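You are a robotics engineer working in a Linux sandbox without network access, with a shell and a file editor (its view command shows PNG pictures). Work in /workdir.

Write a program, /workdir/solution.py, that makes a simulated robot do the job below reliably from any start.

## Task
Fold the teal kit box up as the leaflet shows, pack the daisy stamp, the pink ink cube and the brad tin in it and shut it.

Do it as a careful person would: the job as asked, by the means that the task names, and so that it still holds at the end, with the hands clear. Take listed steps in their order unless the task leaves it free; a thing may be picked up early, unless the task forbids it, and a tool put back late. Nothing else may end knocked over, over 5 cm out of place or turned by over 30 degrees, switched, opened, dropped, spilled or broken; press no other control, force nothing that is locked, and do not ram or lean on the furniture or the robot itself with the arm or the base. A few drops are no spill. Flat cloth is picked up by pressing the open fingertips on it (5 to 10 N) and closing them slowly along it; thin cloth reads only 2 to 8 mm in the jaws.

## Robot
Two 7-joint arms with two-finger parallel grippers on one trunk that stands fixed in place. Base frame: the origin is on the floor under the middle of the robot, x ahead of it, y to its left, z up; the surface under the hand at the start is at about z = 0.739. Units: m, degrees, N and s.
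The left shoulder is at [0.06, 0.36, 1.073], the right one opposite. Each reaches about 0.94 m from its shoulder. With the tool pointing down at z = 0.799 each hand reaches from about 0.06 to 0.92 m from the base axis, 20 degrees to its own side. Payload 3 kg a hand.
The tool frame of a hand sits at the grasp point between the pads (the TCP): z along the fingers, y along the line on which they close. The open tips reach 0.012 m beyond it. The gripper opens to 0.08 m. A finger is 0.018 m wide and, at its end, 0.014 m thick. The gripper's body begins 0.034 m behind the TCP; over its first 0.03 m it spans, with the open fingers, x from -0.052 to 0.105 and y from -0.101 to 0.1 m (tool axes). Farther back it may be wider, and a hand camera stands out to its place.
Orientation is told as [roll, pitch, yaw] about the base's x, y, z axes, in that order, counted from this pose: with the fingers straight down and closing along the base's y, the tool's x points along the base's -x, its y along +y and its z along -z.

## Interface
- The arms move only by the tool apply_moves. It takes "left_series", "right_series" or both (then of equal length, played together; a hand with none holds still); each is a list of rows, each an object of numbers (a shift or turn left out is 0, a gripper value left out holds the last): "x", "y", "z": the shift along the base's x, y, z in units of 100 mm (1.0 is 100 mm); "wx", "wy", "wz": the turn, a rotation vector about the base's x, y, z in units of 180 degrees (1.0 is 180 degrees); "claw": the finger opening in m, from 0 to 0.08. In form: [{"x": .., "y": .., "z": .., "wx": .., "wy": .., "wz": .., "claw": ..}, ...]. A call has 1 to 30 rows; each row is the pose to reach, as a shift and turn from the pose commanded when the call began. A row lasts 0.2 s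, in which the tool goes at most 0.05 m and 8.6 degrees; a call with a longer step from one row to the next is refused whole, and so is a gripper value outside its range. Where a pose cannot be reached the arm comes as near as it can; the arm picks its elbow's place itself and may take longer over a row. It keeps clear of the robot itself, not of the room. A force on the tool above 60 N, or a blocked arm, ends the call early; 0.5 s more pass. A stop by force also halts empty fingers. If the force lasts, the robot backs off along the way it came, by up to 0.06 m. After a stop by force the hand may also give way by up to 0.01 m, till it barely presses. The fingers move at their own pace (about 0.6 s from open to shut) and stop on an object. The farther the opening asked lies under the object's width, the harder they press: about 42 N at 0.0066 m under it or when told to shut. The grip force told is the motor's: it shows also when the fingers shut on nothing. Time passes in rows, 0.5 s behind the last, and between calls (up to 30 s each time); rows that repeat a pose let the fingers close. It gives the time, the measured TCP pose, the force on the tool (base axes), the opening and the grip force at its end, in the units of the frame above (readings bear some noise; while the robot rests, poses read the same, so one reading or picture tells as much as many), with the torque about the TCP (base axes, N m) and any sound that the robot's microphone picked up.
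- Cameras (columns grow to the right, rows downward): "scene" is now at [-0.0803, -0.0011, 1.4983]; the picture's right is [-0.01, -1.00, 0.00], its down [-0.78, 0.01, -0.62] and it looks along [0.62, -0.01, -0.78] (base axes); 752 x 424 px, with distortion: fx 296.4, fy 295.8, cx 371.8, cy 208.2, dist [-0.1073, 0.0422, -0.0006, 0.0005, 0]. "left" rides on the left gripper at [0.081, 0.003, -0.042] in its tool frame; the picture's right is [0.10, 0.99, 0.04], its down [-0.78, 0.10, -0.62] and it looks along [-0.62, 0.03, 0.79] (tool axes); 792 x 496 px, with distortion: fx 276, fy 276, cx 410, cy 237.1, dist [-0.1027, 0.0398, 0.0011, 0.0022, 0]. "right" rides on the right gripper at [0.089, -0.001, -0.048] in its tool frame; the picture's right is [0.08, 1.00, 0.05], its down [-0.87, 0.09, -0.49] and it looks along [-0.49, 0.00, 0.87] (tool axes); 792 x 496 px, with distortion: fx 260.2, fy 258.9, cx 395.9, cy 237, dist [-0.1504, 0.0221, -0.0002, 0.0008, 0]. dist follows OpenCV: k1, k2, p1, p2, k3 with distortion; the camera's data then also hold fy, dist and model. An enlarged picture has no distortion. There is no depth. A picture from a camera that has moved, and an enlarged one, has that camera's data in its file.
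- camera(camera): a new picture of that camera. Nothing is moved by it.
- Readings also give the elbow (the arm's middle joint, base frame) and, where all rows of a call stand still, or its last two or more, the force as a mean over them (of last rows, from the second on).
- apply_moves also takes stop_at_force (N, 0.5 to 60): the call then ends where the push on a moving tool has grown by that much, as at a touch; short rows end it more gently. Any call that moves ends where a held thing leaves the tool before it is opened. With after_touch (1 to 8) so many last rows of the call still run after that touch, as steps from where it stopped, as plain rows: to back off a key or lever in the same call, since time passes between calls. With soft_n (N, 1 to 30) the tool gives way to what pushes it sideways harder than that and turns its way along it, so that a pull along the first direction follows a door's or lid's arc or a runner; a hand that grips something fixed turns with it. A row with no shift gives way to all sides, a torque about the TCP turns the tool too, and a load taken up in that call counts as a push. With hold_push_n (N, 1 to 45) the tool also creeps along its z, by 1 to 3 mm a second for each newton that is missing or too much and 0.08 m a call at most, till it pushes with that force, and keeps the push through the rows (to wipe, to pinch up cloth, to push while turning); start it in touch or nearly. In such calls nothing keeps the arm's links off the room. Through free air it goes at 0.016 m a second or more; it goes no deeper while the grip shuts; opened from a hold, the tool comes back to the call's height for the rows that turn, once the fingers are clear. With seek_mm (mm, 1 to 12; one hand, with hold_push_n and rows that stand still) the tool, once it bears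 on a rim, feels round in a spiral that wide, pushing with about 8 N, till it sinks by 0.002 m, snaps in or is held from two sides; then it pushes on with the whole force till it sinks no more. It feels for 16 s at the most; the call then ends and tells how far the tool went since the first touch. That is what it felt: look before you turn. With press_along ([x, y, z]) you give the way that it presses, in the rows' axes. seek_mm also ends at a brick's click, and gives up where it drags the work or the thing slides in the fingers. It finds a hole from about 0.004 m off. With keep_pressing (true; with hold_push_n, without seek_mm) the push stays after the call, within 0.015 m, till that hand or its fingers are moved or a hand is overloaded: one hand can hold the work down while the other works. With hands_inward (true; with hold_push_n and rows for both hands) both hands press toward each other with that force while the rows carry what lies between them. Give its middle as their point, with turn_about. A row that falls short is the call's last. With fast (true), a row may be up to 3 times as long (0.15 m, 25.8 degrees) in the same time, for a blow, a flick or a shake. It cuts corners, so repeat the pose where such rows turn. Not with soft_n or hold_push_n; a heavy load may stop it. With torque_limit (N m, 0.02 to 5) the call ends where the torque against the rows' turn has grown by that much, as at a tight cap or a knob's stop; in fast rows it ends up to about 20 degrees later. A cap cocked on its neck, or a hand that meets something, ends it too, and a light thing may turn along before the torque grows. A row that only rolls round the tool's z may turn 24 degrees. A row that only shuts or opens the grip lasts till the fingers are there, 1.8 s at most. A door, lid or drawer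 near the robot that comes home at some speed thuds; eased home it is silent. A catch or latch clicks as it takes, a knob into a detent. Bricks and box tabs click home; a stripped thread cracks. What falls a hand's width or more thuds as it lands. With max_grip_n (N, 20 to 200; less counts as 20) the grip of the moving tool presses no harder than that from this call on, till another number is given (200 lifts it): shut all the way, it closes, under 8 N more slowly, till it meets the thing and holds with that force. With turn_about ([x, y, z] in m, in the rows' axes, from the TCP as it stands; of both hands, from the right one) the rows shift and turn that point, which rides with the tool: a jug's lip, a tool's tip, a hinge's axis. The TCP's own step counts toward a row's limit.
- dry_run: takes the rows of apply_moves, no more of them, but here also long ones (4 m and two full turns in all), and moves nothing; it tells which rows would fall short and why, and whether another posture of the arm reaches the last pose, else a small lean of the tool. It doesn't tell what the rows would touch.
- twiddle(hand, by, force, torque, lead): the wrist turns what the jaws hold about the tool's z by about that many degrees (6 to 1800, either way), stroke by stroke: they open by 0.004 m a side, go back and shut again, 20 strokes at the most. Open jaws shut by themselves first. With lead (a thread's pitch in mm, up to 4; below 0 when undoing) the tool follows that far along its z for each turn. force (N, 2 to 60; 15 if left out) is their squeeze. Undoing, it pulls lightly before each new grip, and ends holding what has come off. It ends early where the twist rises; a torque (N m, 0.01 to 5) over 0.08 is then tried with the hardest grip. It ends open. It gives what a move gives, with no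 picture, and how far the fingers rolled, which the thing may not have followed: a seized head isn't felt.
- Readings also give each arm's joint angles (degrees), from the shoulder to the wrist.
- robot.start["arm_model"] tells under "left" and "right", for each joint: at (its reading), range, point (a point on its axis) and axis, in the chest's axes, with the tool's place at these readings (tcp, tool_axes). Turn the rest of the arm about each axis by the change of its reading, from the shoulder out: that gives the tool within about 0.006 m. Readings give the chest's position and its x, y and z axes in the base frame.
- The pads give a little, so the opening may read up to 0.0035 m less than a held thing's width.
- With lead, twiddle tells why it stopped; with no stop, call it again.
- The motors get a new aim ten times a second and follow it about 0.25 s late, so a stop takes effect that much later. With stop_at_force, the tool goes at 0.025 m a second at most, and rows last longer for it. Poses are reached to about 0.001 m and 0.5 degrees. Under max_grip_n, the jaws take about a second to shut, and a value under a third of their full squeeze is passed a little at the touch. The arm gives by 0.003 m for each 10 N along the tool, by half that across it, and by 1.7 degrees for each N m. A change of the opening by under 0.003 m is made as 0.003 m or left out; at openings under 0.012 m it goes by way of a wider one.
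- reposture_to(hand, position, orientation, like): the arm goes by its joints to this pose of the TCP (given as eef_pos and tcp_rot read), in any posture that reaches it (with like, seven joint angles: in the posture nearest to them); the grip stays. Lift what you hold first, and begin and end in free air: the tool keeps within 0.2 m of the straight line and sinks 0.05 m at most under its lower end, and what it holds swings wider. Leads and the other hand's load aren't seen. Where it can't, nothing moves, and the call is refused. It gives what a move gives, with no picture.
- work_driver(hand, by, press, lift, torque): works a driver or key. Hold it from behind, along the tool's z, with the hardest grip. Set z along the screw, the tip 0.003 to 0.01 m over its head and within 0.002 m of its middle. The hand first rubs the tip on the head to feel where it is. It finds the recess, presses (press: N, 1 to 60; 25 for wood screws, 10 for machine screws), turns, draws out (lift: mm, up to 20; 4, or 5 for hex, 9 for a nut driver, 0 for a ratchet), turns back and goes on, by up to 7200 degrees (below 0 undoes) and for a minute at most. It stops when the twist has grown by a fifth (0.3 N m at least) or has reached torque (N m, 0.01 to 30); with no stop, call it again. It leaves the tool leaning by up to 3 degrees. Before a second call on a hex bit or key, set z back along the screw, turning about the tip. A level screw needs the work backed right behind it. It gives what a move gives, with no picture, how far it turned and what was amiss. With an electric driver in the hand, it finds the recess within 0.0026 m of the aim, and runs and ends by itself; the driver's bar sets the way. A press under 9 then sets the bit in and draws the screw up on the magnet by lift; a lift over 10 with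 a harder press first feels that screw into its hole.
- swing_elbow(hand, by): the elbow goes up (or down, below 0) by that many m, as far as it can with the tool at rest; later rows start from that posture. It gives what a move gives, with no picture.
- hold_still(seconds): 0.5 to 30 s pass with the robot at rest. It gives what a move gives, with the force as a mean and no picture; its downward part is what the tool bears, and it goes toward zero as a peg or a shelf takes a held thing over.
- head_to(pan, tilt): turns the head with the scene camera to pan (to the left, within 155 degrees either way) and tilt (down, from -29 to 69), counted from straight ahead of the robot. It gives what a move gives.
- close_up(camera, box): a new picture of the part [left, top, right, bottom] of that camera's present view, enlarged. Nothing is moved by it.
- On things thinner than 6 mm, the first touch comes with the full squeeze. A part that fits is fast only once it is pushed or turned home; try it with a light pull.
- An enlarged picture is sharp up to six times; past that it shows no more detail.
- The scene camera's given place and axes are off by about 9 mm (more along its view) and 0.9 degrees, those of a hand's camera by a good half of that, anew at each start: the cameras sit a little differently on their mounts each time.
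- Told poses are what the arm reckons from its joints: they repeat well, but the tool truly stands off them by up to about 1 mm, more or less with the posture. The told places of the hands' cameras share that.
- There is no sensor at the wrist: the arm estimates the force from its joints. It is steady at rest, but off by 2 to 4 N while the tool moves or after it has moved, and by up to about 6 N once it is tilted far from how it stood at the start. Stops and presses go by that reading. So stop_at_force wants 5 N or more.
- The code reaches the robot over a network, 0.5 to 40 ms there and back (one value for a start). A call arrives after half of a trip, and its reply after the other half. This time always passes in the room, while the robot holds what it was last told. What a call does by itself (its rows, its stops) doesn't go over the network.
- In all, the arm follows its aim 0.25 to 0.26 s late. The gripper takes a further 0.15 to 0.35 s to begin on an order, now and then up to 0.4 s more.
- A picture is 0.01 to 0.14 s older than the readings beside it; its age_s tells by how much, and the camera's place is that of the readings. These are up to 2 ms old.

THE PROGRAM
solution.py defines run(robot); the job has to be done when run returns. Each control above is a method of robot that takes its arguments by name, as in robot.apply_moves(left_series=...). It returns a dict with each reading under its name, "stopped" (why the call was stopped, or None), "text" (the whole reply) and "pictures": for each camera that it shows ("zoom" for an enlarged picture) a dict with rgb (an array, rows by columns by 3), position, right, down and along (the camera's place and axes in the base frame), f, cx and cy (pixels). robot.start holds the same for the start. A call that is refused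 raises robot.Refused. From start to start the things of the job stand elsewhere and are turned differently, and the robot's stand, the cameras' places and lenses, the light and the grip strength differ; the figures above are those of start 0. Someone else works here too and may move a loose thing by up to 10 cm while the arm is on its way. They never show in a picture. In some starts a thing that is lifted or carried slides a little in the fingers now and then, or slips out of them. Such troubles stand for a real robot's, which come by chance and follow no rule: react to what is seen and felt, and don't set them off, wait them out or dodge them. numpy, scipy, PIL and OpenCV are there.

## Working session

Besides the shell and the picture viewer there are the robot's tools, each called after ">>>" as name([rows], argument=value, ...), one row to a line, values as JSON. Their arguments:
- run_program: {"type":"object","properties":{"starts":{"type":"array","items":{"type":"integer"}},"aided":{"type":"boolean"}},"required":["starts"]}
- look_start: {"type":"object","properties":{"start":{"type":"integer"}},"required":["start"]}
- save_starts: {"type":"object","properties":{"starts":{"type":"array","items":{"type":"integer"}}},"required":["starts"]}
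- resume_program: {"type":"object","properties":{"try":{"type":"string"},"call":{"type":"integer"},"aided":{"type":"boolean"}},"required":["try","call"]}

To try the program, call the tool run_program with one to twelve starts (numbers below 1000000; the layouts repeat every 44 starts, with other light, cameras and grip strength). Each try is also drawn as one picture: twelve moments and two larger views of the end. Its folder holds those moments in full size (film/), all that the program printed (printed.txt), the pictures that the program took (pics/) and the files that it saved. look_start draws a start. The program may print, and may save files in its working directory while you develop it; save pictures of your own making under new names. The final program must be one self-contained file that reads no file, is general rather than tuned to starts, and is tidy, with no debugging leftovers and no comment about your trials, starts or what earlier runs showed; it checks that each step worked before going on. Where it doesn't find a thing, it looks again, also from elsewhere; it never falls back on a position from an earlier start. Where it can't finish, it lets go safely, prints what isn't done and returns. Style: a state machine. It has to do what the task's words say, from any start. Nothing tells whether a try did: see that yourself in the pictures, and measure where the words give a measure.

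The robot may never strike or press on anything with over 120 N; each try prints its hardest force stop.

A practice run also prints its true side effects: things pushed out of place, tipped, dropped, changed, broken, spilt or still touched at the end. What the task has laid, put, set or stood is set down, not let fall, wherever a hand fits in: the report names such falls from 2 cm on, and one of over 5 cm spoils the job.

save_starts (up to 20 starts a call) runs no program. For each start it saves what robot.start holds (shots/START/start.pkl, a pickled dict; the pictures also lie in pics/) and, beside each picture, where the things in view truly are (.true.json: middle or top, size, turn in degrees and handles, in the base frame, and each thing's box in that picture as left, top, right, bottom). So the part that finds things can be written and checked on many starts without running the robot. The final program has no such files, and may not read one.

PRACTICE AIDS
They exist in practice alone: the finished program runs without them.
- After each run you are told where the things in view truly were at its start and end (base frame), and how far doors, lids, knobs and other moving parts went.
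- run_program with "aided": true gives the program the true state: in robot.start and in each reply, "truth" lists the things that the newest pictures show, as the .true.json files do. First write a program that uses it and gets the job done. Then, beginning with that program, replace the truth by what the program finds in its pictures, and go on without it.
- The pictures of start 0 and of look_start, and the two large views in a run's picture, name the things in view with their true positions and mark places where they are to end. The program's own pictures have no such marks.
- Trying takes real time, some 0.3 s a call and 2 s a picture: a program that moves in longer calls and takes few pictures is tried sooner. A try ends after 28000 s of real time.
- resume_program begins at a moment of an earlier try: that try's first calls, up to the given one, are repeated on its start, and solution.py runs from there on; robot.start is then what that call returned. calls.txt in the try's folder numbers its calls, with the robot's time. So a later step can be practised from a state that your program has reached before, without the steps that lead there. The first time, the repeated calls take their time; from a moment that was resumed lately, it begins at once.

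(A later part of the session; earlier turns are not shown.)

```bash
cd /workdir && cat src/i_pack.py src/j_run.py src/f_goods.py src/g_bench.py
```

```text
# ---------------------------------------------------------------------------------------------- packing

Grasp = namedtuple("Grasp", "pose width outline")
TRAY = oblong(173, 137)
GRIP_HEIGHT, CARRY_LIFT, HOVER_LIFT, PLAY = 20.5, 57.0, 70.0, 14.0


class Job(Folder):
    """Adds the packing to the folds. The left hand packs."""

    def off_tray(self, points):
        return outside_by(flat(points), TRAY @ rz(self.box["yaw"]).T + box_frame(self.box)[0])

    def ground(self, place):
        """The point of the table, the board or the tray's floor under the place."""
        rise = BOARD_HEIGHT * (outside_by(flat(place), self.table.board) < 0) + 3 * (self.off_tray(place) < 0)
        return np.append(place[:2], self.box["z"] + rise)

    def look_for(self, name):
        """Looks down on the board, and from there on toward the box, until the good shows; notes all it sees."""
        board, box = self.ground(self.table.board.mean(0)), box_frame(self.box)[0]
        self.goods.pop(name, None)
        self.rise("left")
        for share, camera in ((0, 90), (0.4, 20), (0.9, 90), (-0.3, 45), (0, 135), (1.3, 45)):
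            spot = board + share * (box - board)
            self.arms.take_posture("left", self.roomy("left", *put(spot + 260 * UP, tool(camera, -27), (81, 0, -42))))
            self.arms.grip("left", 80)
            view = self.view("left")
            seen = {each: find_good(view, each, spot, 230) for each in GOODS if each not in self.packed}
            self.goods.update({each: found for each, found in seen.items() if found.score > 0.2})
            if name in self.goods:
                return
        raise Setback(f"the {name} is not in sight")

    def room(self, name, grasp, pose):
        """The room round the open fingers and the good between them if the grasp stood at the pose."""
        def pads(thick):
            pad = around(oblong(18, thick), 4) + [0, (grasp.width + PLAY + thick) / 2, 0]
            return np.r_[pad, -pad, around(grasp.outline, 5)] @ pose[1].T + pose[0]

        others = [outside_by(flat(pads(FINGER)), found.corners) for each, found in self.goods.items() if each != name]
        return np.concatenate([np.abs(self.off_tray(pads(26))) - 3, *others]).min()

    def slot(self, name, grasp):
        """The pose that sets the good down in the tray, with room round it and near its own slot."""
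        axes = tool(self.box["yaw"] + 180 * (grasp.pose[1][0, 0] > 0))
        spots = sorted(itertools.product(range(-60, 61, 4), range(-16, 17, 8)),
                       key=lambda spot: np.hypot(spot[0] - GOODS[name].slot, spot[1]))
        poses = [(self.world((np.append(spot, 3 + GRIP_HEIGHT), axes))[0], axes) for spot in spots]
        return max(poses, key=lambda pose: min(round(self.room(name, grasp, pose)), 4))

    def grasp(self, name, camera):
        found, axes = self.goods[name], tool(camera)
        outline = (found.corners - found.place) @ axes
        return Grasp((self.ground(found.place) + GRIP_HEIGHT * UP, axes), np.ptp(outline[:, 1]), outline)

    def choose_grasp(self, name):
        def merit(grasp):
            hand = np.array([(0, 105, 0), (0, -105, 0), (110, 0, 0)]) @ grasp.pose[1].T + grasp.pose[0]
            room = min(self.room(name, grasp._replace(outline=grasp.outline / 9), grasp.pose),
                       inside_by(flat(hand), [self.table.leaflet]).min())
            home = box_frame(self.box)[0], tool(self.box["yaw"] + 180 * (grasp.pose[1][0, 0] > 0))
            ease = self.arms.best_posture("left", [shifted(pose, HOVER_LIFT * UP) for pose in (grasp.pose, home)])[0]
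            return 3 * min(room, 8) + min(ease, 10) + ease / 10 + grasp.width / 4

        turns = range(0, 360, 90 if GOODS[name].turns > 1 else 20)
        return max((self.grasp(name, self.goods[name].yaw + angle) for angle in turns), key=merit)

    def check_below(self, name, place):
        """Finds the good exactly from where the left hand hovers over it."""
        self.arms.wait(0.5)
        self.goods[name] = find_good(self.view("left"), name, self.ground(place), 14)
        if self.goods[name].score < 0.2:
            raise Setback(f"the {name} is not under the hand")

    def pick(self, name):
        grasp = self.choose_grasp(name)
        hover, home = (self.local(shifted(pose, HOVER_LIFT * UP)) for pose in (grasp.pose, self.slot(name, grasp)))
        self.approach("left", hover, 80, [home])
        self.check_below(name, grasp.pose[0])
        camera = bearing(grasp.pose[1][:, 0])
        grasp = self.grasp(name, camera + wrap(4 * (self.goods[name].yaw - camera)) / 4 * (GOODS[name].turns > 1))
        self.arms.move({"left": shifted(grasp.pose, 22 * UP)}, {"left": grasp.width + PLAY}, step=15)
        if self.arms.lower("left", grasp.pose) > 4:
            raise Setback(f"the fingers met something on their way to the {name}")
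        self.arms.grip("left", 0)
        if not -14 < self.arms.gap("left") - grasp.width < 2:
            raise Setback(f"the fingers did not close squarely on the {name}")
        return grasp

    def set_down(self, name, grasp, pose):
        """Carries the good over the pose and lowers it until it stands. Tells whether it stood where it should."""
        self.arms.move({"left": [shifted(end, (self.box["z"] + 3 + GRIP_HEIGHT + CARRY_LIFT - end[0][2]) * UP)
                                 for end in (self.arms.pose("left"), pose)]}, step=30)
        above = self.arms.gap("left") > 15 and self.arms.lower("left", shifted(pose, -3 * UP))
        if self.arms.gap("left") < 15:
            raise Setback(f"the {name} slipped out of the fingers")
        if above > 13:
            return False
        self.arms.grip("left", grasp.width + PLAY - 3)
        self.arms.move({"left": shifted(pose, HOVER_LIFT * UP)}, step=15)
        return True

    def pack(self, name):
        self.park("right")
        self.look_for(name)
        grasp = self.pick(name)
        slot = self.slot(name, grasp)
        if not self.set_down(name, grasp, slot):
            self.set_down(name, grasp, grasp.pose)
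            raise Setback(f"something is in the way of the {name}")
        self.arms.grip("left", 80)
        self.check_below(name, slot[0])
        self.packed.add(name)


# ---------------------------------------------------------------------------------------------- the state machine

Step = namedtuple("Step", "action creases reached")
MOST_TRIES, MOST_SETBACKS = 6, 25
NO_WAY_BACK = ("turn the left ears in", "raise the back wall", "pack the daisy stamp")


def steps_of(job):
    """The steps in the leaflet's order: what is done, which creases are then measured, and when to go on."""
    def folding(action, least, *creases, also=()):
        return Step(action, creases + also, lambda: min(job.box[name] for name in creases) > least)

    def lifted():
        return job.box["front"] > 25 or on_inner_wall(job.box["front"], job.box["top"], 50)[2] > 9

    def shut():
        return job.box["back"] > 82 and job.box["back"] + job.box["lid"] > 174 and job.box["flap"] > 60

    return {
        "find the box": Step(job.look_round, (), lambda: job.table is not None),
        **{f"raise the {hand} side": folding(partial(job.raise_side, hand), 74, f"{hand} side") for hand in SIDE},
        **{f"turn the {hand} ears in": folding(partial(job.turn_ears, hand), 79, f"{hand} front ear",
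                                               f"{hand} back ear", also=(f"{hand} side",)) for hand in SIDE},
        "lift the front edge": Step(job.lift_front, ("front", "top"), lifted),
        "lock the front wall": Step(job.lock_front, ("front", "top", *BACK_EARS),
                                    lambda: job.locked and job.box["front"] > 75),
        "raise the back wall": Step(job.raise_back, REAR,
                                    lambda: job.box["back"] > 25 and (job.box["tipped"] or job.box["flap"] > 30)),
        **{f"fold the {hand} wing": folding(partial(job.fold_wing, hand), 84, f"{hand} wing", also=REAR)
           for hand in SIDE},
        "fold the flap": folding(job.fold_flap, 30, "flap", also=REAR),
        "set the tray upright": Step(job.set_upright, REAR, lambda: not job.box["tipped"]),
        **{f"pack the {name}": Step(partial(job.pack, name), (), lambda name=name: name in job.packed)
           for name in GOODS},
        "shut the lid": Step(job.shut, (*REAR, "flap"), shut),
    }


def run(robot):
    """Goes round the states act, check and choose; a setback leads by way of let go back to check."""
    job, tries, setbacks = Job(robot), Counter(), 0
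    steps = steps_of(job)
    undone, state = list(steps), "act"
    while state != "end":
        try:
            if state == "act":
                tries[undone[0]] += 1
                if undone[0] in NO_WAY_BACK:
                    steps = dict(itertools.dropwhile(lambda step: step[0] != undone[0], steps.items()))
                steps[undone[0]].action()
                state = "check"
            elif state == "let go":
                job.let_go()
                state = "check" if job.table else "choose"
            elif state == "check":
                job.survey(*steps[undone[0]].creases)
                state = "choose"
            elif state == "choose":
                undone = [name for name, step in steps.items() if not step.reached()]
                state = "act" if undone and tries[undone[0]] < MOST_TRIES else "stand back"
            else:
                job.let_go()
                job.park(*SIDE)
                state = "end"
        except Setback as setback:
            print(f"Setback in the state {state}: {setback}")
            setbacks += 1
            state = "end" if state == "stand back" else "let go" if setbacks < MOST_SETBACKS else "stand back"
    print(f"Not done: {', '.join(undone)}." if undone else "The box is folded, packed and shut.")
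# ---------------------------------------------------------------------------------------------- seeing the goods

Good = namedtuple("Good", "slot shapes turns hue bright dull contrast")
Found = namedtuple("Found", "score place yaw corners")
GOOD_HEIGHT = 19.5


def oblong(long, wide):
    return np.array(mirrored([(long / 2, -wide / 2), (long / 2, wide / 2)])) @ np.eye(2, 3)


def disc(across):
    return np.array([across / 2 * heading(angle) for angle in range(0, 360, 10)])


# Each good has its slot in the tray and an outline. Its hue is stronger in one ring round its middle than in another.
GOODS = {
    "daisy stamp": Good(-53, [oblong(50 * k, 38 * k) for k in (0.95, 1, 1.05)], 180, (1, 1, -2), (0, 4), (7, 11), 0.5),
    "pink ink cube": Good(-1, [oblong(k, k) for k in range(32, 41, 2)], 90, (1, -2, 1), (10, 19), (30, 34), 0.3),
    "brad tin": Good(52, [disc(k) for k in range(40, 51, 2)], 1, (0, 1, 1), (12, 18), (22, 30), 0.25),
}


def ring_mean(image, radii):
    far = np.hypot(*np.mgrid[-radii[1]:radii[1] + 1, -radii[1]:radii[1] + 1])
    ring = (far >= radii[0]) & (far <= radii[1])
    return cv2.filter2D(image, -1, ring / ring.sum())


def outline_match(edges, corners, foot):
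    """How well the edges follow the outline of a top face, and that of the foot where it shows, at each pixel."""
    points = around(corners, 1)
    normals = edge_normals(points)
    shows = normals @ foot > 4
    points, normals = np.r_[points, points[shows] + foot], np.r_[normals, normals[shows]]
    half = int(np.abs(points[:, :2]).max()) + 1
    kernel = np.zeros((2 * half + 1, 2 * half + 1), np.complex64)
    np.add.at(kernel, tuple(np.round(points[:, 1::-1]).astype(int).T + half), flat(normals) ** 2)
    return (cv2.filter2D(edges.real, -1, kernel.real) + cv2.filter2D(edges.imag, -1, kernel.imag)) / len(points)


def find_good(view, name, near, reach):
    """The likeliest place of a good within reach of a point on the surface under it, with its largest outline."""
    good, span = GOODS[name], np.arange(-reach - 50, reach + 51)
    grid = np.dstack(np.meshgrid(span, span, 0)) + near
    pixels = view.project(grid + GOOD_HEIGHT * UP)
    logs = np.log(cv2.GaussianBlur(sample(view.rgb, pixels), (0, 0), 0.7) + 12)
    edges = ((np.gradient(logs, axis=1) + 1j * np.gradient(logs, axis=0)) ** 2).sum(-1).astype(np.complex64)
    edges *= view.shows(pixels, 3) / (cv2.dilate(np.abs(edges), np.ones((5, 5), np.uint8)) + 0.002)
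    hue = logs @ good.hue
    colour = ((ring_mean(hue, good.bright) - ring_mean(hue, good.dull)) / good.contrast).clip(0, 1)
    colour *= view.shows(pixels, 15) & (length(grid - near) <= reach)
    foot = (view.eye - near) * [1, 1, 0] * GOOD_HEIGHT / (view.eye - near)[2]
    found = []
    for shape, yaw in itertools.product(good.shapes, range(0, good.turns, 3)):
        scores = outline_match(edges, shape @ rz(yaw).T, foot) * colour
        place = grid.reshape(-1, 3)[scores.argmax()]
        found.append(Found(scores.max(), place, yaw, place + good.shapes[-1] @ rz(yaw).T))
    return max(found, key=lambda each: each.score)


# ---------------------------------------------------------------------------------------------- the workbench

ROUGH_TABLE_HEIGHT = 739.0
TRAVEL_HEIGHT = 215.0
WHEN_LOCKED = {"top": 86, "inner": 94, "left side": 89, "right side": 89, **dict.fromkeys(FRONT_EARS, 90)}


class Bench:
    """Keeps track of the box and moves the hands about it. Poses are given in the box frame."""

    def __init__(self, robot):
        self.arms = Arms(robot)
        self.mounts = {camera: np.zeros(6) for camera in ("scene", *SIDE)}
        self.box, self.doubted = flat_blank(500, 0, ROUGH_TABLE_HEIGHT, 0), flat_blank(0, 0, 0, 0)
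        self.table = self.overview = None
        self.goods, self.packed = {}, set()

    @property
    def locked(self):
        return self.arms.clicks >= 2

    def world(self, pose):
        return compose(box_frame(self.box), pose)

    def local(self, pose):
        origin, axes = box_frame(self.box)
        return (pose[0] - origin) @ axes, axes.T @ pose[1]

    def go(self, hand, path, gap=None, **options):
        path = path if isinstance(path, list) else [path]
        return self.arms.move({hand: [self.world(pose) for pose in path]}, {hand: gap}, **options)

    def approach(self, hand, pose, gap, work=()):
        """Comes down to the pose from high on the hand's own side, in a posture that suits the work."""
        poses = [self.world(each) for each in (pose, *work)]
        self.arms.take_posture(hand, self.above(hand, poses[0]), [*poses, self.above(hand, poses[-1])])
        try:
            self.go(hand, pose, gap)
        except OutOfReach:
            self.arms.take_posture(hand, poses[0], poses[1:], NEAR_POSTURE)

    def above(self, hand, pose):
        (x, y, z), axes = pose
        return self.roomy(hand, np.array([x, y - 55 * SIDE[hand], max(z, self.box["z"] + TRAVEL_HEIGHT)]), axes)

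    def roomy(self, hand, place, axes):
        """The pose in free air, moved away from the wall and from the hand's own shoulder where these are near."""
        place = place + [0, max(170 - self.arms.off_wall(place), 0), 0]
        ahead, aside, _ = place - 200 * axes[:, 2] - self.arms.shoulder[hand]
        return place + [max(np.sqrt(max(360**2 - aside**2, 0)) - ahead, 0), 0, 0], axes

    def rise(self, *hands):
        """Lifts the hands straight up and then aside; an arm that runs out of reach goes on by its joints."""
        paths = {}
        for hand in hands:
            self.arms.swept.pop(hand, None)
            pose = self.arms.pose(hand)
            way = self.box["z"] + TRAVEL_HEIGHT - pose[0][2]
            if way > 10:
                paths[hand] = [shifted(pose, way / 2 * UP), self.above(hand, pose)]
        try:
            self.arms.move(paths)
        except OutOfReach:
            for hand, path in paths.items():
                with contextlib.suppress(OutOfReach):
                    self.arms.move({hand: path})
                self.arms.take_posture(hand, path[-1], within=NEAR_POSTURE)

    def release(self, hand):
        """Sets down what the hand holds, opens it and draws it away."""
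        (place, axes), gap = self.arms.pose(hand), self.arms.gap(hand)
        if self.arms.reading[f"{hand}_grip_force"] > 8 and gap > 1:
            if 25 < gap < 56:
                self.arms.lower(hand, (np.append(place[:2], self.box["z"] + 16), axes))
            self.arms.grip(hand, min(gap + 14, 80))
        if place[2] < self.box["z"] + 180:
            with contextlib.suppress(OutOfReach):
                self.arms.move({hand: shifted(self.arms.pose(hand), 25 * (UP - axes[:, 2]))}, step=8)

    def let_go(self):
        """Frees both hands. One that pins the card down goes last, unless it is in the other's way."""
        hands = sorted(SIDE, key=lambda hand: self.arms.force(hand)[2])
        try:
            self.release(hands[0])
            self.release(hands[1])
        except Setback:
            self.release(hands[1])
            self.rise(hands[1])
            self.release(hands[0])
        self.rise(*SIDE)

    def park(self, *hands):
        self.rise(*hands)
        for hand in hands:
            place = np.array([480, -450 * SIDE[hand], self.box["z"] + 280])
            self.arms.take_posture(hand, (place, tool(-130 * SIDE[hand])))

    def feel(self, hand, pose, leeway=3):
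        """How much higher than the pose the hand meets something firm."""
        self.go(hand, shifted(pose, leeway * UP), step=25)
        for depth in range(6 - leeway, 7 + leeway, 3):
            self.go(hand, shifted(pose, -depth * UP), step=1)
            height = self.arms.pose(hand)[0][2] - self.world(pose)[0][2]
            if height + depth > 1.8 and self.arms.force(hand)[2] > 4:
                return height
        raise Setback(f"the {hand} hand felt nothing under it")

    def hold(self, hand, spot, axes, gap, force=28):
        """Pins the card down at the spot; the push stays until the hand moves again."""
        pose = put_corner(np.add(spot, (0, 0, 7)), axes, -UP)
        self.approach(hand, shifted(pose, 75 * UP), gap, [pose])
        self.go(hand, [shifted(pose, -depth * UP) for depth in range(6)], step=25)
        self.arms.press(hand, force, rows=5)
        if self.arms.pose(hand)[0][2] < self.world(pose)[0][2] - 8:
            raise Setback(f"the {hand} hand missed what it was to hold")

    def view(self, camera):
        return View(camera, self.arms.call("camera", camera=camera)["pictures"][camera], self.mounts[camera])

    def close_up(self, points):
        pixels = self.overview.project(points)
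        frame = np.clip([pixels.min(0) - 22, pixels.max(0) + 22], 0, self.overview.size - 1).astype(int)
        reply = self.arms.call("close_up", camera="scene", box=frame.ravel().tolist())
        return View("scene", reply["pictures"]["zoom"], self.mounts["scene"])

    def view_all_round(self, twist=0, height=240):
        """Pictures of the box from the head and from both hands, which stand back on opposite sides of it."""
        corners = np.concatenate(panel_corners(self.box))
        middle = (corners.min(0) + corners.max(0)) / 2
        self.rise(*SIDE)
        aside = {}
        for hand in sorted(SIDE, key=lambda h: SIDE[h] * (middle - self.arms.pose(h)[0])[1]):
            camera = twist - 90 * SIDE[hand]
            x, y, _ = middle + (height - 20) * heading(camera)
            place = np.array([np.clip(x, 360, 660), y, self.box["z"] + height])
            aside[hand] = self.roomy(hand, place - [0, 110 * SIDE[hand], 0], tool(camera))
            self.arms.take_posture(hand, self.roomy(hand, place, tool(camera)), [aside[hand]])
        self.arms.move(dict(self.arms.aim), dict.fromkeys(SIDE, 80))
        self.arms.wait(0.5)
        views = [self.close_up(corners), self.view("left"), self.view("right")]
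        self.arms.move(aside)
        return views

    def survey(self, *creases):
        """Measures where the box is and how far the creases are folded."""
        if self.locked:
            self.box.update(WHEN_LOCKED)
        hidden = FRONT_EARS * int(self.box["front"] > 25) + ("top",) * self.locked
        creases = tuple(name for name in creases if name not in hidden)
        for doubtful in ((), REAR, ("front", *REAR)):
            views = self.view_all_round()
            box = measure_box(views, self.box, tuple(dict.fromkeys(creases + doubtful)))
            if overlap(views, box) > 0.8 and edge_support(views, box) > 0.55:
                self.box = box
                return
            self.box = search_box(self.view("scene"), box)
        raise Setback("the box is not to be made out")

    def glance(self, hand):
        """Checks from where the hand hovers that the box is still in its place, and follows a small shift.

        A place that was doubted before has since been borne out by a survey.
        """
        self.arms.wait(0.5)
        views = [self.view(hand)]
        box = fit_edges(views, self.box, spans=(14, 7, 4), slack=0.1)
        if edge_support(views, box) > 0.25:
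            self.box = box if apart(box, self.box) > 5 else self.box
        elif apart(self.box, self.doubted) > 6:
            self.doubted = dict(self.box)
            raise Setback("the box seems to have been moved")

    def look_round(self):
        """Finds the blank and the table, feels its height and calibrates the cameras on the blank's outline."""
        self.park(*SIDE)
        self.overview = self.view("scene")
        self.box = search_box(self.overview, self.box)
        if overlap([self.overview], self.box) < 0.7:
            self.arms.call("head_to", pan=-10, tilt=50)
            raise Setback("the flat box is not in sight")
        middle = put((0, 0, 2 * HALF_CARD), tool(-120 - self.box["yaw"]))
        self.approach("right", shifted(middle, 80 * UP), 0)
        self.box["z"] += self.feel("right", middle, leeway=25)
        views = [view for place in ((45, 215), (-45, 215), (0, 260)) for view in self.view_all_round(*place)]
        box = fit_edges(views, fit_silhouette(views, self.box), mounts=self.mounts, spans=(20, 12, 6, 3))
        if min(edge_support([view], box) for view in views) < 0.5:
            raise Setback("the pictures of the flat box do not agree")
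        self.box = box
        self.overview.remount(self.mounts["scene"])
        self.table = Table(self.overview, search_box(self.overview, box))
        self.arms.wall = self.table.wall

    def way_to(self, site):
        return self.table.way_to(site, {**self.box, "tipped": False}, self.arms.shoulder)

    def slide_blank(self, site):
        """Slides the flat blank to the site under the fingertips of both hands, a part of a turn at a time."""
        for _ in range(6):
            places = self.way_to(site)
            if len(places) == 1:
                return
            places = places[np.abs(places[:, 2] - places[0, 2]) < 60]
            across = -90 - (places[0, 2] + places[-1, 2]) / 2
            grips = {hand: put_corner(100 * s * heading(across) + 2 * UP, tool(across + 90 - 90 * s, 6), -UP)
                     for hand, s in SIDE.items()}
            for hand, pose in grips.items():
                self.approach(hand, shifted(pose, 70 * UP), 0, self.carried(pose, places))
            self.glance("left")
            for height, step in ((9, 25), (0, 2)):
                self.arms.move({hand: self.world(shifted(grips[hand], height * UP)) for hand in SIDE}, step=step)
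            self.steer(grips, places, step=3)
            self.survey()
        raise Setback("the blank would not slide into place")

    def moved(self, pose, place):
        """Where a pose comes to be when the box is taken to the place."""
        return self.local(compose(box_frame({**self.box, **dict(zip(PLACE, place))}), pose))

    def carried(self, pose, places):
        """A few of the poses that it passes when the box is taken along the places."""
        return [self.moved(pose, places[i]) for i in np.linspace(0, len(places) - 1, 5).astype(int)]

    def steer(self, grips, places, step=40):
        """Takes the box along the places with the hands that are on it."""
        if len(places) > 1:
            paths = {hand: [self.world(self.moved(pose, place)) for place in places] for hand, pose in grips.items()}
            self.arms.move(paths, step=step)
            self.box.update(zip(PLACE, places[-1]))

    def pinch(self, grasp, work=()):
        """The right hand takes a wall of the box between its fingers."""
        self.park("left")
        self.approach("right", shifted(grasp, -105 * grasp[1][:, 2]), 40, [grasp, *work])
        self.glance("right")
        self.go("right", grasp, step=15)
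        self.arms.grip("right", 0)
        if not 0.8 < self.arms.gap("right") < 14:
            raise Setback("the fingers missed the wall")

    def unpinch(self, grasp):
        self.arms.grip("right", 40)
        self.go("right", shifted(grasp, -60 * grasp[1][:, 2]), step=20)

    def drag_to(self, site):
        """Takes the half-folded box to the site by its right side, unless that comes too near the shoulder."""
        places = self.way_to(site)
        if len(places) > 1:
            s = 1 if np.abs(placed([(86.5, 0)], places) - flat(self.arms.shoulder["right"])).min() > 410 else -1
            side = np.array([s * 86.5, 0, HALF_CARD]), ry(s * (90 - self.box[f"{HAND[s]} side"]))
            grasp = compose(side, (34 * UP, tool(90)))
            self.pinch(grasp, self.carried(grasp, places))
            self.steer({"right": grasp}, places)
            self.unpinch(grasp)
            self.survey()
```

```bash
cd /workdir && cat src/a_base.py src/b_card.py src/c_arms.py
```

```text
"""Folds the teal kit box, packs the stamp, the ink cube and the tin in it and shuts it.

Lengths are in mm, angles in degrees. A pose is a pair (position, rotation matrix). The box frame lies on
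the table under the middle of the box's floor, with y toward the lid and z up.
"""
import contextlib
import itertools
from collections import Counter, namedtuple
from functools import partial

import cv2
import numpy as np
from scipy.optimize import least_squares
from scipy.spatial.distance import cdist
from scipy.spatial.transform import Rotation

SIDE = {"left": -1, "right": 1}
HAND = {-1: "left", 1: "right"}
UP = np.array([0.0, 0.0, 1.0])


class Setback(Exception):
    """A step did not go as planned; it may be tried again."""


class OutOfReach(Setback):
    """An arm stopped short of a pose without having touched anything."""


# ---------------------------------------------------------------------------------------------- geometry

def sind(angle):
    return np.sin(np.radians(angle))


def cosd(angle):
    return np.cos(np.radians(angle))


def wrap(angle):
    return (angle + 180) % 360 - 180


def bearing(vector):
    return np.degrees(np.arctan2(vector[1], vector[0]))


def length(vectors):
    return np.linalg.norm(vectors, axis=-1)


def unit(vectors):
    return vectors / np.maximum(length(vectors), 1e-9)[..., None]


def dot(a, b):
    return (a * b).sum(-1)


def turn(vector):
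    return Rotation.from_rotvec(np.radians(vector)).as_matrix()


def turn_vector(matrix):
    return np.degrees(Rotation.from_matrix(matrix).as_rotvec())


def rx(angle):
    return turn([angle, 0, 0])


def ry(angle):
    return turn([0, angle, 0])


def rz(angle):
    return turn([0, 0, angle])


def heading(angle):
    return np.array([cosd(angle), sind(angle), 0.0])


def flat(points):
    """Spots on the table as complex numbers."""
    return np.asarray(points)[..., :2] @ [1, 1j]


def inside_by(spots, borders):
    """How far the spots lie inside all the borders, each given by its outward bearing and its distance."""
    return np.min([far - (spots * np.exp(-1j * np.radians(way))).real for way, far in borders], 0)


def around(corners, spacing):
    """Points along a closed polygon."""
    corners = np.asarray(corners, float)
    return np.concatenate([np.linspace(a, b, int(length(b - a) / spacing) + 1, endpoint=False)
                           for a, b in zip(corners, np.roll(corners, -1, 0))])


def mirrored(half):
    return half + [(-x, y) for x, y in half[::-1]]


# ---------------------------------------------------------------------------------------------- the card

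Panel = namedtuple("Panel", "parent hinge axis outline cut")
HALF_CARD = 1.5
BACK_HINGE = np.array([0, 71.6, HALF_CARD])
WALL, LID = 48.9, 133.0
FRONT_Y, RIM = -68.3, 52.0


def cutting_pattern():
    """The panels as the blank lies flat; cut lists the edges that show the brown core of the card."""
    panels = {
        "floor": Panel(None, None, None, mirrored([(86.5, -71.6), (86.5, 71.6)]), ()),
        "front": Panel("floor", (0, -71.6), (-1, 0), mirrored([(86.4, -120.7), (86.4, -71.6)]), ()),
        "top": Panel("front", (0, -120.7), (-1, 0), mirrored([(84.4, -127.4), (84.4, -120.7)]), ()),
        "inner": Panel("top", (0, -127.4), (-1, 0), mirrored([(81.8, -175), (84.2, -127.4)]), ()),
        "back": Panel("floor", (0, 71.6), (1, 0), mirrored([(86.4, 71.6), (86.4, 120.5)]), ()),
        "lid": Panel("back", (0, 120.5), (1, 0), mirrored([(82, 120.5), (82, 253.5)]), ()),
        "flap": Panel("lid", (0, 253.5), (1, 0), mirrored([(76.8, 253.5), (64.5, 293.3)]), (1,)),
    }
    wing = [(81.8, 127), (95.5, 132.2), (106, 142.7), (122.2, 171), (122.2, 229.8), (81.8, 247)]
    ear = [(89.8, 68.2), (133.2, 68.2), (133.2, 105), (122.4, 124.6), (89.8, 124.6)]
    side = [(86.5, -68.2), (135.5, -68.2), (135.5, 68.2), (86.5, 68.2)]
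    tab = [(30, -175), (33.3, -178), (63.5, -178), (67, -175)]
    for hand, s in SIDE.items():
        panels[f"{hand} side"] = Panel("floor", (s * 86.5, 0), (0, -s), np.multiply(side, (s, 1)), (1,))
        panels[f"{hand} wing"] = Panel("lid", (s * 81.8, 0), (0, -s), np.multiply(wing, (s, 1)), (3,))
        panels[f"{hand} tab"] = Panel("inner", (0, -175), (-1, 0), np.multiply(tab, (s, 1)), ())
        for end, e in (("front", -1), ("back", 1)):
            panels[f"{hand} {end} ear"] = Panel(f"{hand} side", (0, e * 68.2), (e, 0), np.multiply(ear, (s, e)), (1,))
    return {name: panel._replace(outline=np.c_[panel.outline, np.zeros(len(panel.outline))])
            for name, panel in panels.items()}


PANELS = cutting_pattern()
FRONT_EARS, BACK_EARS = ("left front ear", "right front ear"), ("left back ear", "right back ear")
REAR = ("back", "lid")


def flat_blank(x, y, z, yaw):
    """A state of the box: its place, whether the tray is tipped back onto the lid, and each crease's angle."""
    return {"x": x, "y": y, "z": z, "yaw": yaw, "tipped": False, **dict.fromkeys(PANELS, 0.0)}


def box_frame(box):
    return np.array([box["x"], box["y"], box["z"]]), rz(box["yaw"])


def compose(outer, inner):
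    return outer[0] + outer[1] @ inner[0], outer[1] @ inner[1]


def pivot(point, matrix):
    """The motion that turns by the matrix about the point."""
    return point - matrix @ point, matrix


def panel_frames(box):
    floor = compose(box_frame(box), pivot(BACK_HINGE, rx(-box["back"] * box["tipped"])))
    frames = {"floor": compose(floor, (HALF_CARD * UP, np.eye(3)))}
    hinged = [(name, panel) for name, panel in PANELS.items() if panel.parent]
    bends = turn([np.append(panel.axis, 0) * box[name] for name, panel in hinged])
    for (name, panel), bend in zip(hinged, bends):
        frames[name] = compose(frames[panel.parent], pivot(np.append(panel.hinge, 0), bend))
    return frames


def panel_corners(box):
    return [PANELS[name].outline @ axes.T + origin for name, (origin, axes) in panel_frames(box).items()]


def edge_normals(outline):
    normals = unit(np.cross(np.roll(outline, -1, 0) - outline, UP))
    return normals * np.sign(dot(normals, outline - outline.mean(0)))[:, None]


def first_hit(frames, eye, rays):
    """How far each unit ray from the eye goes before it meets a face of the card."""
    nearest = np.full(len(rays), np.inf)
    for name, (origin, axes) in frames.items():
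        outline = PANELS[name].outline
        normals = edge_normals(outline)
        start, ways = (eye - origin) @ axes, rays @ axes
        for face in (-HALF_CARD, HALF_CARD):
            far = (face - start[2]) / (ways[:, 2] + 1e-12)
            inside = ((start + ways * far[:, None]) @ normals.T <= dot(normals, outline)).all(1)
            nearest = np.where(inside & (far > 0), np.minimum(nearest, far), nearest)
    return nearest


# ---------------------------------------------------------------------------------------------- the arms

FINGER, TIP = 14.0, 12.0
TOOL_AT_ZERO = np.diag([-1.0, 1.0, -1.0])
GIVE_PER_NEWTON = 0.33
NEAR_POSTURE = 80
ELBOW_ROOM = 270, 690  # The arms stay inside this border until the table's end has been seen.


def tool(camera, lean=0.0):
    """Fingers down, the hand's camera toward the given bearing; a positive lean tips the hand toward it."""
    return rz(camera) @ ry(lean) @ np.diag([1.0, -1.0, -1.0])


def put(point, axes, on_tool=(0, 0, TIP)):
    """The pose that puts a point of the tool, by default the middle of the tips, at the given point."""
    return np.asarray(point, float) - axes @ np.asarray(on_tool, float), axes


def put_corner(point, axes, toward):
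    """The same for the centre of that rounded corner of the tips, 4 mm in radius, which leads the given way."""
    return put(point, axes, (4.75 * np.sign(axes[:, 0] @ toward), 0, TIP - 4))


def put_back(point, axes, toward, gap=0.0):
    """The same for the outer edge of that fingertip which leads the given way."""
    return put(point, axes, (0, (gap / 2 + FINGER) * np.sign(axes[:, 1] @ toward), TIP))


def shifted(pose, shift):
    return pose[0] + shift, pose[1]


def between(a, b, share):
    return a[0] + (b[0] - a[0]) * share, turn(turn_vector(b[1] @ a[1].T) * share) @ a[1]


def signed_angle(a, b, axis):
    return np.degrees(np.arctan2(dot(np.cross(a, b), axis), dot(a, b)))


class Arms:
    """Moves the hands along poses in the base frame and keeps the latest readings."""

    def __init__(self, robot):
        self.robot = robot
        self.reading = robot.start
        self.clicks = 0
        self.aim = {hand: self.pose(hand) for hand in SIDE}
        self.unsure, self.pushing, self.swept = set(), {}, {}
        self.wall, self.shyness, self.swing = ELBOW_ROOM, 0, 30
        model, chest = robot.start["arm_model"], np.array(robot.start["chest position"])
        self.shoulder = {hand: 1000 * (chest + model[hand]["point"][0]) for hand in SIDE}
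        self.limits = {hand: np.array(model[hand]["range"]) for hand in SIDE}

    def call(self, control, **arguments):
        try:
            reply = getattr(self.robot, control)(**arguments)
        except self.robot.Refused as refusal:
            raise Setback(f"{control} was refused: {refusal}") from refusal
        if "left_eef_pos" in reply:
            self.reading = reply
        self.clicks += sum(line.count("click") for line in reply["text"].splitlines() if "heard" in line)
        if "other arm" in reply["text"] or "robot's body" in reply["text"]:
            self.swing = min(self.swing + 12, 54)
        if "blocked" in (reply["stopped"] or ""):
            self.shyness = min(self.shyness + 30, 60)
        return reply

    def off_wall(self, points):
        return inside_by(flat(points), [self.wall]) - self.shyness

    def pose(self, hand):
        axes = Rotation.from_euler("xyz", self.reading[f"{hand}_tcp_rot"], degrees=True).as_matrix()
        return 1000 * np.array(self.reading[f"{hand}_eef_pos"]), axes @ TOOL_AT_ZERO

    def force(self, hand):
        return np.array(self.reading[f"{hand}_ft_force"])

    def gap(self, hand):
        return 1000 * self.reading[f"{hand}_finger_gap"]

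    def wait(self, seconds):
        """Rests; a hand that has had to give way meanwhile takes up its push again."""
        if self.call("hold_still", seconds=seconds)["stopped"]:
            self.restart(SIDE)
            for hand, force in list(self.pushing.items()):
                self.press(hand, force, rows=5)

    def restart(self, hands):
        for hand in hands:
            self.aim[hand] = self.pose(hand)
            self.unsure.add(hand)

    def play(self, series, **options):
        """One call of rows. Returns why it ended early, if it did; the aims then restart from the readings."""
        reply = self.call("apply_moves", **{f"{hand}_series": rows for hand, rows in series.items()}, **options)
        self.pushing = {hand: force for hand, force in self.pushing.items() if hand not in series}
        why = reply["stopped"] or ("a pose was out of reach" if "short by" in reply["text"] else None)
        if why:
            self.restart(SIDE if reply["stopped"] else series)
        return why

    def rows(self, paths, step, swing):
        """Cuts the paths into equally many rows of at most step mm and swing degrees."""
        count = max(map(len, paths.values()), default=0)
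        paths = {hand: [self.aim[hand], *path, *path[-1:] * (count - len(path))] for hand, path in paths.items()}
        rows = {hand: [] for hand in paths}
        for i in range(count):
            legs = [path[i:i + 2] for path in paths.values()]
            parts = max(max(length(b[0] - a[0]) / step, length(turn_vector(b[1] @ a[1].T)) / swing) for a, b in legs)
            for hand, (a, b) in zip(paths, legs):
                rows[hand] += [between(a, b, share) for share in np.linspace(0, 1, int(parts) + 2)[1:]]
        return rows

    def row(self, hand, pose, gap):
        place, axes = self.aim[hand]
        values = np.r_[(pose[0] - place) / 100, turn_vector(pose[1] @ axes.T) / 180]
        row = dict(zip(("x", "y", "z", "wx", "wy", "wz"), values.tolist()))
        return row if gap is None else {**row, "claw": gap / 1000}

    def move(self, paths, gaps=None, step=40, swing=8, guard=None):
        """Follows the paths. With a guard in newtons it tells whether a touch ended them; other stops raise."""
        paths = {hand: path if isinstance(path, list) else [path] for hand, path in paths.items()}
        for hand in self.unsure & set(paths):
            if length(self.force(hand)) < 6:
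                self.aim[hand] = self.pose(hand)
                self.unsure.discard(hand)
        rows = self.rows(paths, step, swing)
        options = {"stop_at_force": guard} if guard else {}
        while any(rows.values()):
            why = self.play({hand: [self.row(hand, pose, (gaps or {}).get(hand)) for pose in poses[:30]]
                             for hand, poses in rows.items()}, **options)
            done = 30
            if why is None:
                self.aim.update({hand: poses[:30][-1] for hand, poses in rows.items()})
            elif "left the tool" in why:
                hand = max(rows, key=lambda h: length(rows[h][:30][-1][0] - rows[h][0][0]))
                done = int(np.argmin([length(pose[0] - self.aim[hand][0]) for pose in rows[hand][:30]]))
            elif "reach" in why:
                raise OutOfReach(why)
            elif guard:
                return True
            else:
                raise Setback(why)
            rows = {hand: poses[done:] for hand, poses in rows.items()}
            if why:
                rows = self.rows(rows, step, swing)
        return False

    def lower(self, hand, pose):
        """Sinks slowly to the pose, or until it is stopped twice at one height. Returns how far it stays above."""
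        for _ in range(6):
            before = self.pose(hand)[0][2]
            if not self.move({hand: pose}, step=2.5, guard=11) or self.pose(hand)[0][2] > before - 2:
                break
        return self.pose(hand)[0][2] - pose[0][2]

    def grip(self, hand, gap, force=200):
        for _ in range(2):
            if not self.play({hand: [{"claw": gap / 1000}] * 2}, max_grip_n=force):
                break

    def press(self, hand, force, gap=None, rows=3, keep=True):
        """Lets the hand sink until it bears down with the force."""
        row = {} if gap is None else {"claw": gap / 1000}
        why = self.play({hand: [row] * rows}, hold_push_n=force, keep_pressing=keep, press_along=[0, 0, -1])
        if why and "left the tool" not in why:
            raise Setback(why)
        place = np.append(self.aim[hand][0][:2], self.pose(hand)[0][2] - GIVE_PER_NEWTON * force)
        self.aim[hand] = place, self.aim[hand][1]
        self.unsure.add(hand)
        if keep:
            self.pushing[hand] = force

    def postures(self, hand, pose):
        """Joint angles that reach the pose, their merits, and for each the middles of the wrist's housings.

        A good posture has room to the joints' limits, to the wall and to where the other arm is going to work.
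        """
        s, (low, high), (place, axes) = SIDE[hand], self.limits[hand].T, pose
        roll, down = np.arange(low[6], high[6], 0.25), axes[:, 2]
        offset = np.outer(sind(s * roll), axes[:, 1]) - np.outer(cosd(roll), axes[:, 0])
        centre, hinge = place - 207 * down - 88 * offset, np.cross(offset, down)
        upper, fore = np.hypot(316, 82.5), np.hypot(384, 82.5)
        wrist, far = unit(centre - self.shoulder[hand]), length(centre - self.shoulder[hand])
        with np.errstate(invalid="ignore"):
            at_shoulder = np.arccos((upper**2 + far**2 - fore**2) / (2 * upper * far)) + np.arctan2(82.5, 316)
            at_wrist = np.arccos((fore**2 + far**2 - upper**2) / (2 * fore * far)) + np.arctan2(82.5, 384)
            spread = np.arccos(np.cos(at_wrist) / np.hypot(wrist @ down, dot(wrist, offset)))
        found = []
        for branch, forward in itertools.product((1, -1), (1, -1)):
            bend = np.arctan2(wrist @ down, dot(wrist, offset)) + branch * spread
            forearm = np.cos(bend)[:, None] * offset + np.sin(bend)[:, None] * down
            elbow = unit(np.cross(wrist, forearm))
            arm = np.cos(at_shoulder)[:, None] * wrist + np.sin(at_shoulder)[:, None] * np.cross(wrist, elbow)
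            pan, top = bearing(forward * arm.T), self.shoulder[hand] + 316 * arm
            bulges = [top, *(top - 82.5 * np.cross(arm, elbow) + k * elbow for k in (-65, 65))]
            found.append(np.c_[s * pan, forward * np.degrees(np.arccos(np.clip(arm[:, 2], -1, 1))),
                               s * signed_angle(np.c_[-sind(pan), cosd(pan), 0 * pan], elbow, arm),
                               np.degrees(at_shoulder + at_wrist),
                               s * signed_angle(elbow, hinge, forearm),
                               wrap(17 - np.degrees(bend)) + 73, roll,
                               s * signed_angle(unit(np.cross(UP, wrist)), elbow, wrist) - (far - 580).clip(0) / 8,
                               self.off_wall(bulges).min(0) - 60,
                               centre, centre + 88 * offset, centre + 80 * s * hinge,
                               centre + 70 * s * hinge - 150 * forearm])
        found = np.concatenate(found)
        found = found[np.isfinite(found).all(1)]
        found = found[np.abs(found[:, 4]) < 120]
        if not len(found):
            return np.array([self.reading[f"{hand}_joint angles"]]), np.array([-np.inf]), np.zeros((1, 4, 3))
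        joints, swing, off_wall, housings = found[:, :7], found[:, 7], found[:, 8], found[:, 9:].reshape(-1, 4, 3)
        room = np.c_[joints - low, high - joints, joints[:, 3] - 30].min(1)
        awkward = np.abs(swing - self.swing) + (75 - off_wall).clip(0) + 3 * (55 - off_wall).clip(0)
        if HAND[-s] in self.swept:
            off_arm = cdist(housings.reshape(-1, 3), self.swept[HAND[-s]]).reshape(len(found), -1).min(1)
            awkward += 1.5 * (135 - off_arm).clip(0, 70)
        return joints, np.minimum(room, 20) - 3 * (4 - room).clip(0) - awkward / 3, housings

    def best_posture(self, hand, poses, within=np.inf):
        """That posture for the first pose which stays best along the others: its merit, joints and wrist's way."""
        choices, merit, housings = self.postures(hand, poses[0])
        merit -= (length(choices - self.reading[f"{hand}_joint angles"]) - within).clip(0)
        joints, ways = choices, [housings]
        for (a, b), share in itertools.product(zip(poses, poses[1:]), (1 / 3, 2 / 3, 1)):
            options, merits, housings = self.postures(hand, between(a, b, share))
            steps = cdist(joints, options)
            joints = options[steps.argmin(1)]
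            ways.append(housings[steps.argmin(1)])
            merit = np.minimum(merit, merits[steps.argmin(1)] - (steps.min(1) - 60).clip(0))
        return merit.max(), choices[merit.argmax()], np.concatenate(ways, 1)[merit.argmax()]

    def reserve(self, hand, poses, within=np.inf):
        """Notes the room that the wrist needs for the poses, for the other arm to keep out of. Returns the joints."""
        _, joints, self.swept[hand] = self.best_posture(hand, poses, within)
        return joints

    def take_posture(self, hand, pose, work=(), within=np.inf):
        """Goes to the pose by the joints, turning them within a limit, to a posture that suits the work to come."""
        like = self.reserve(hand, [pose, *work], within)
        angles = Rotation.from_matrix(pose[1] @ TOOL_AT_ZERO).as_euler("xyz", degrees=True)
        try:
            reply = self.call("reposture_to", hand=hand, position=(pose[0] / 1000).tolist(),
                              orientation=angles.tolist(), like=like.tolist())
        except Setback:
            if within <= NEAR_POSTURE:
                raise
            self.take_posture(hand, pose, work, NEAR_POSTURE)
            return
        self.unsure.discard(hand)
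        self.pushing.pop(hand, None)
        self.aim[hand] = self.pose(hand) if reply["stopped"] else pose
        if reply["stopped"]:
            raise Setback(reply["stopped"])
```

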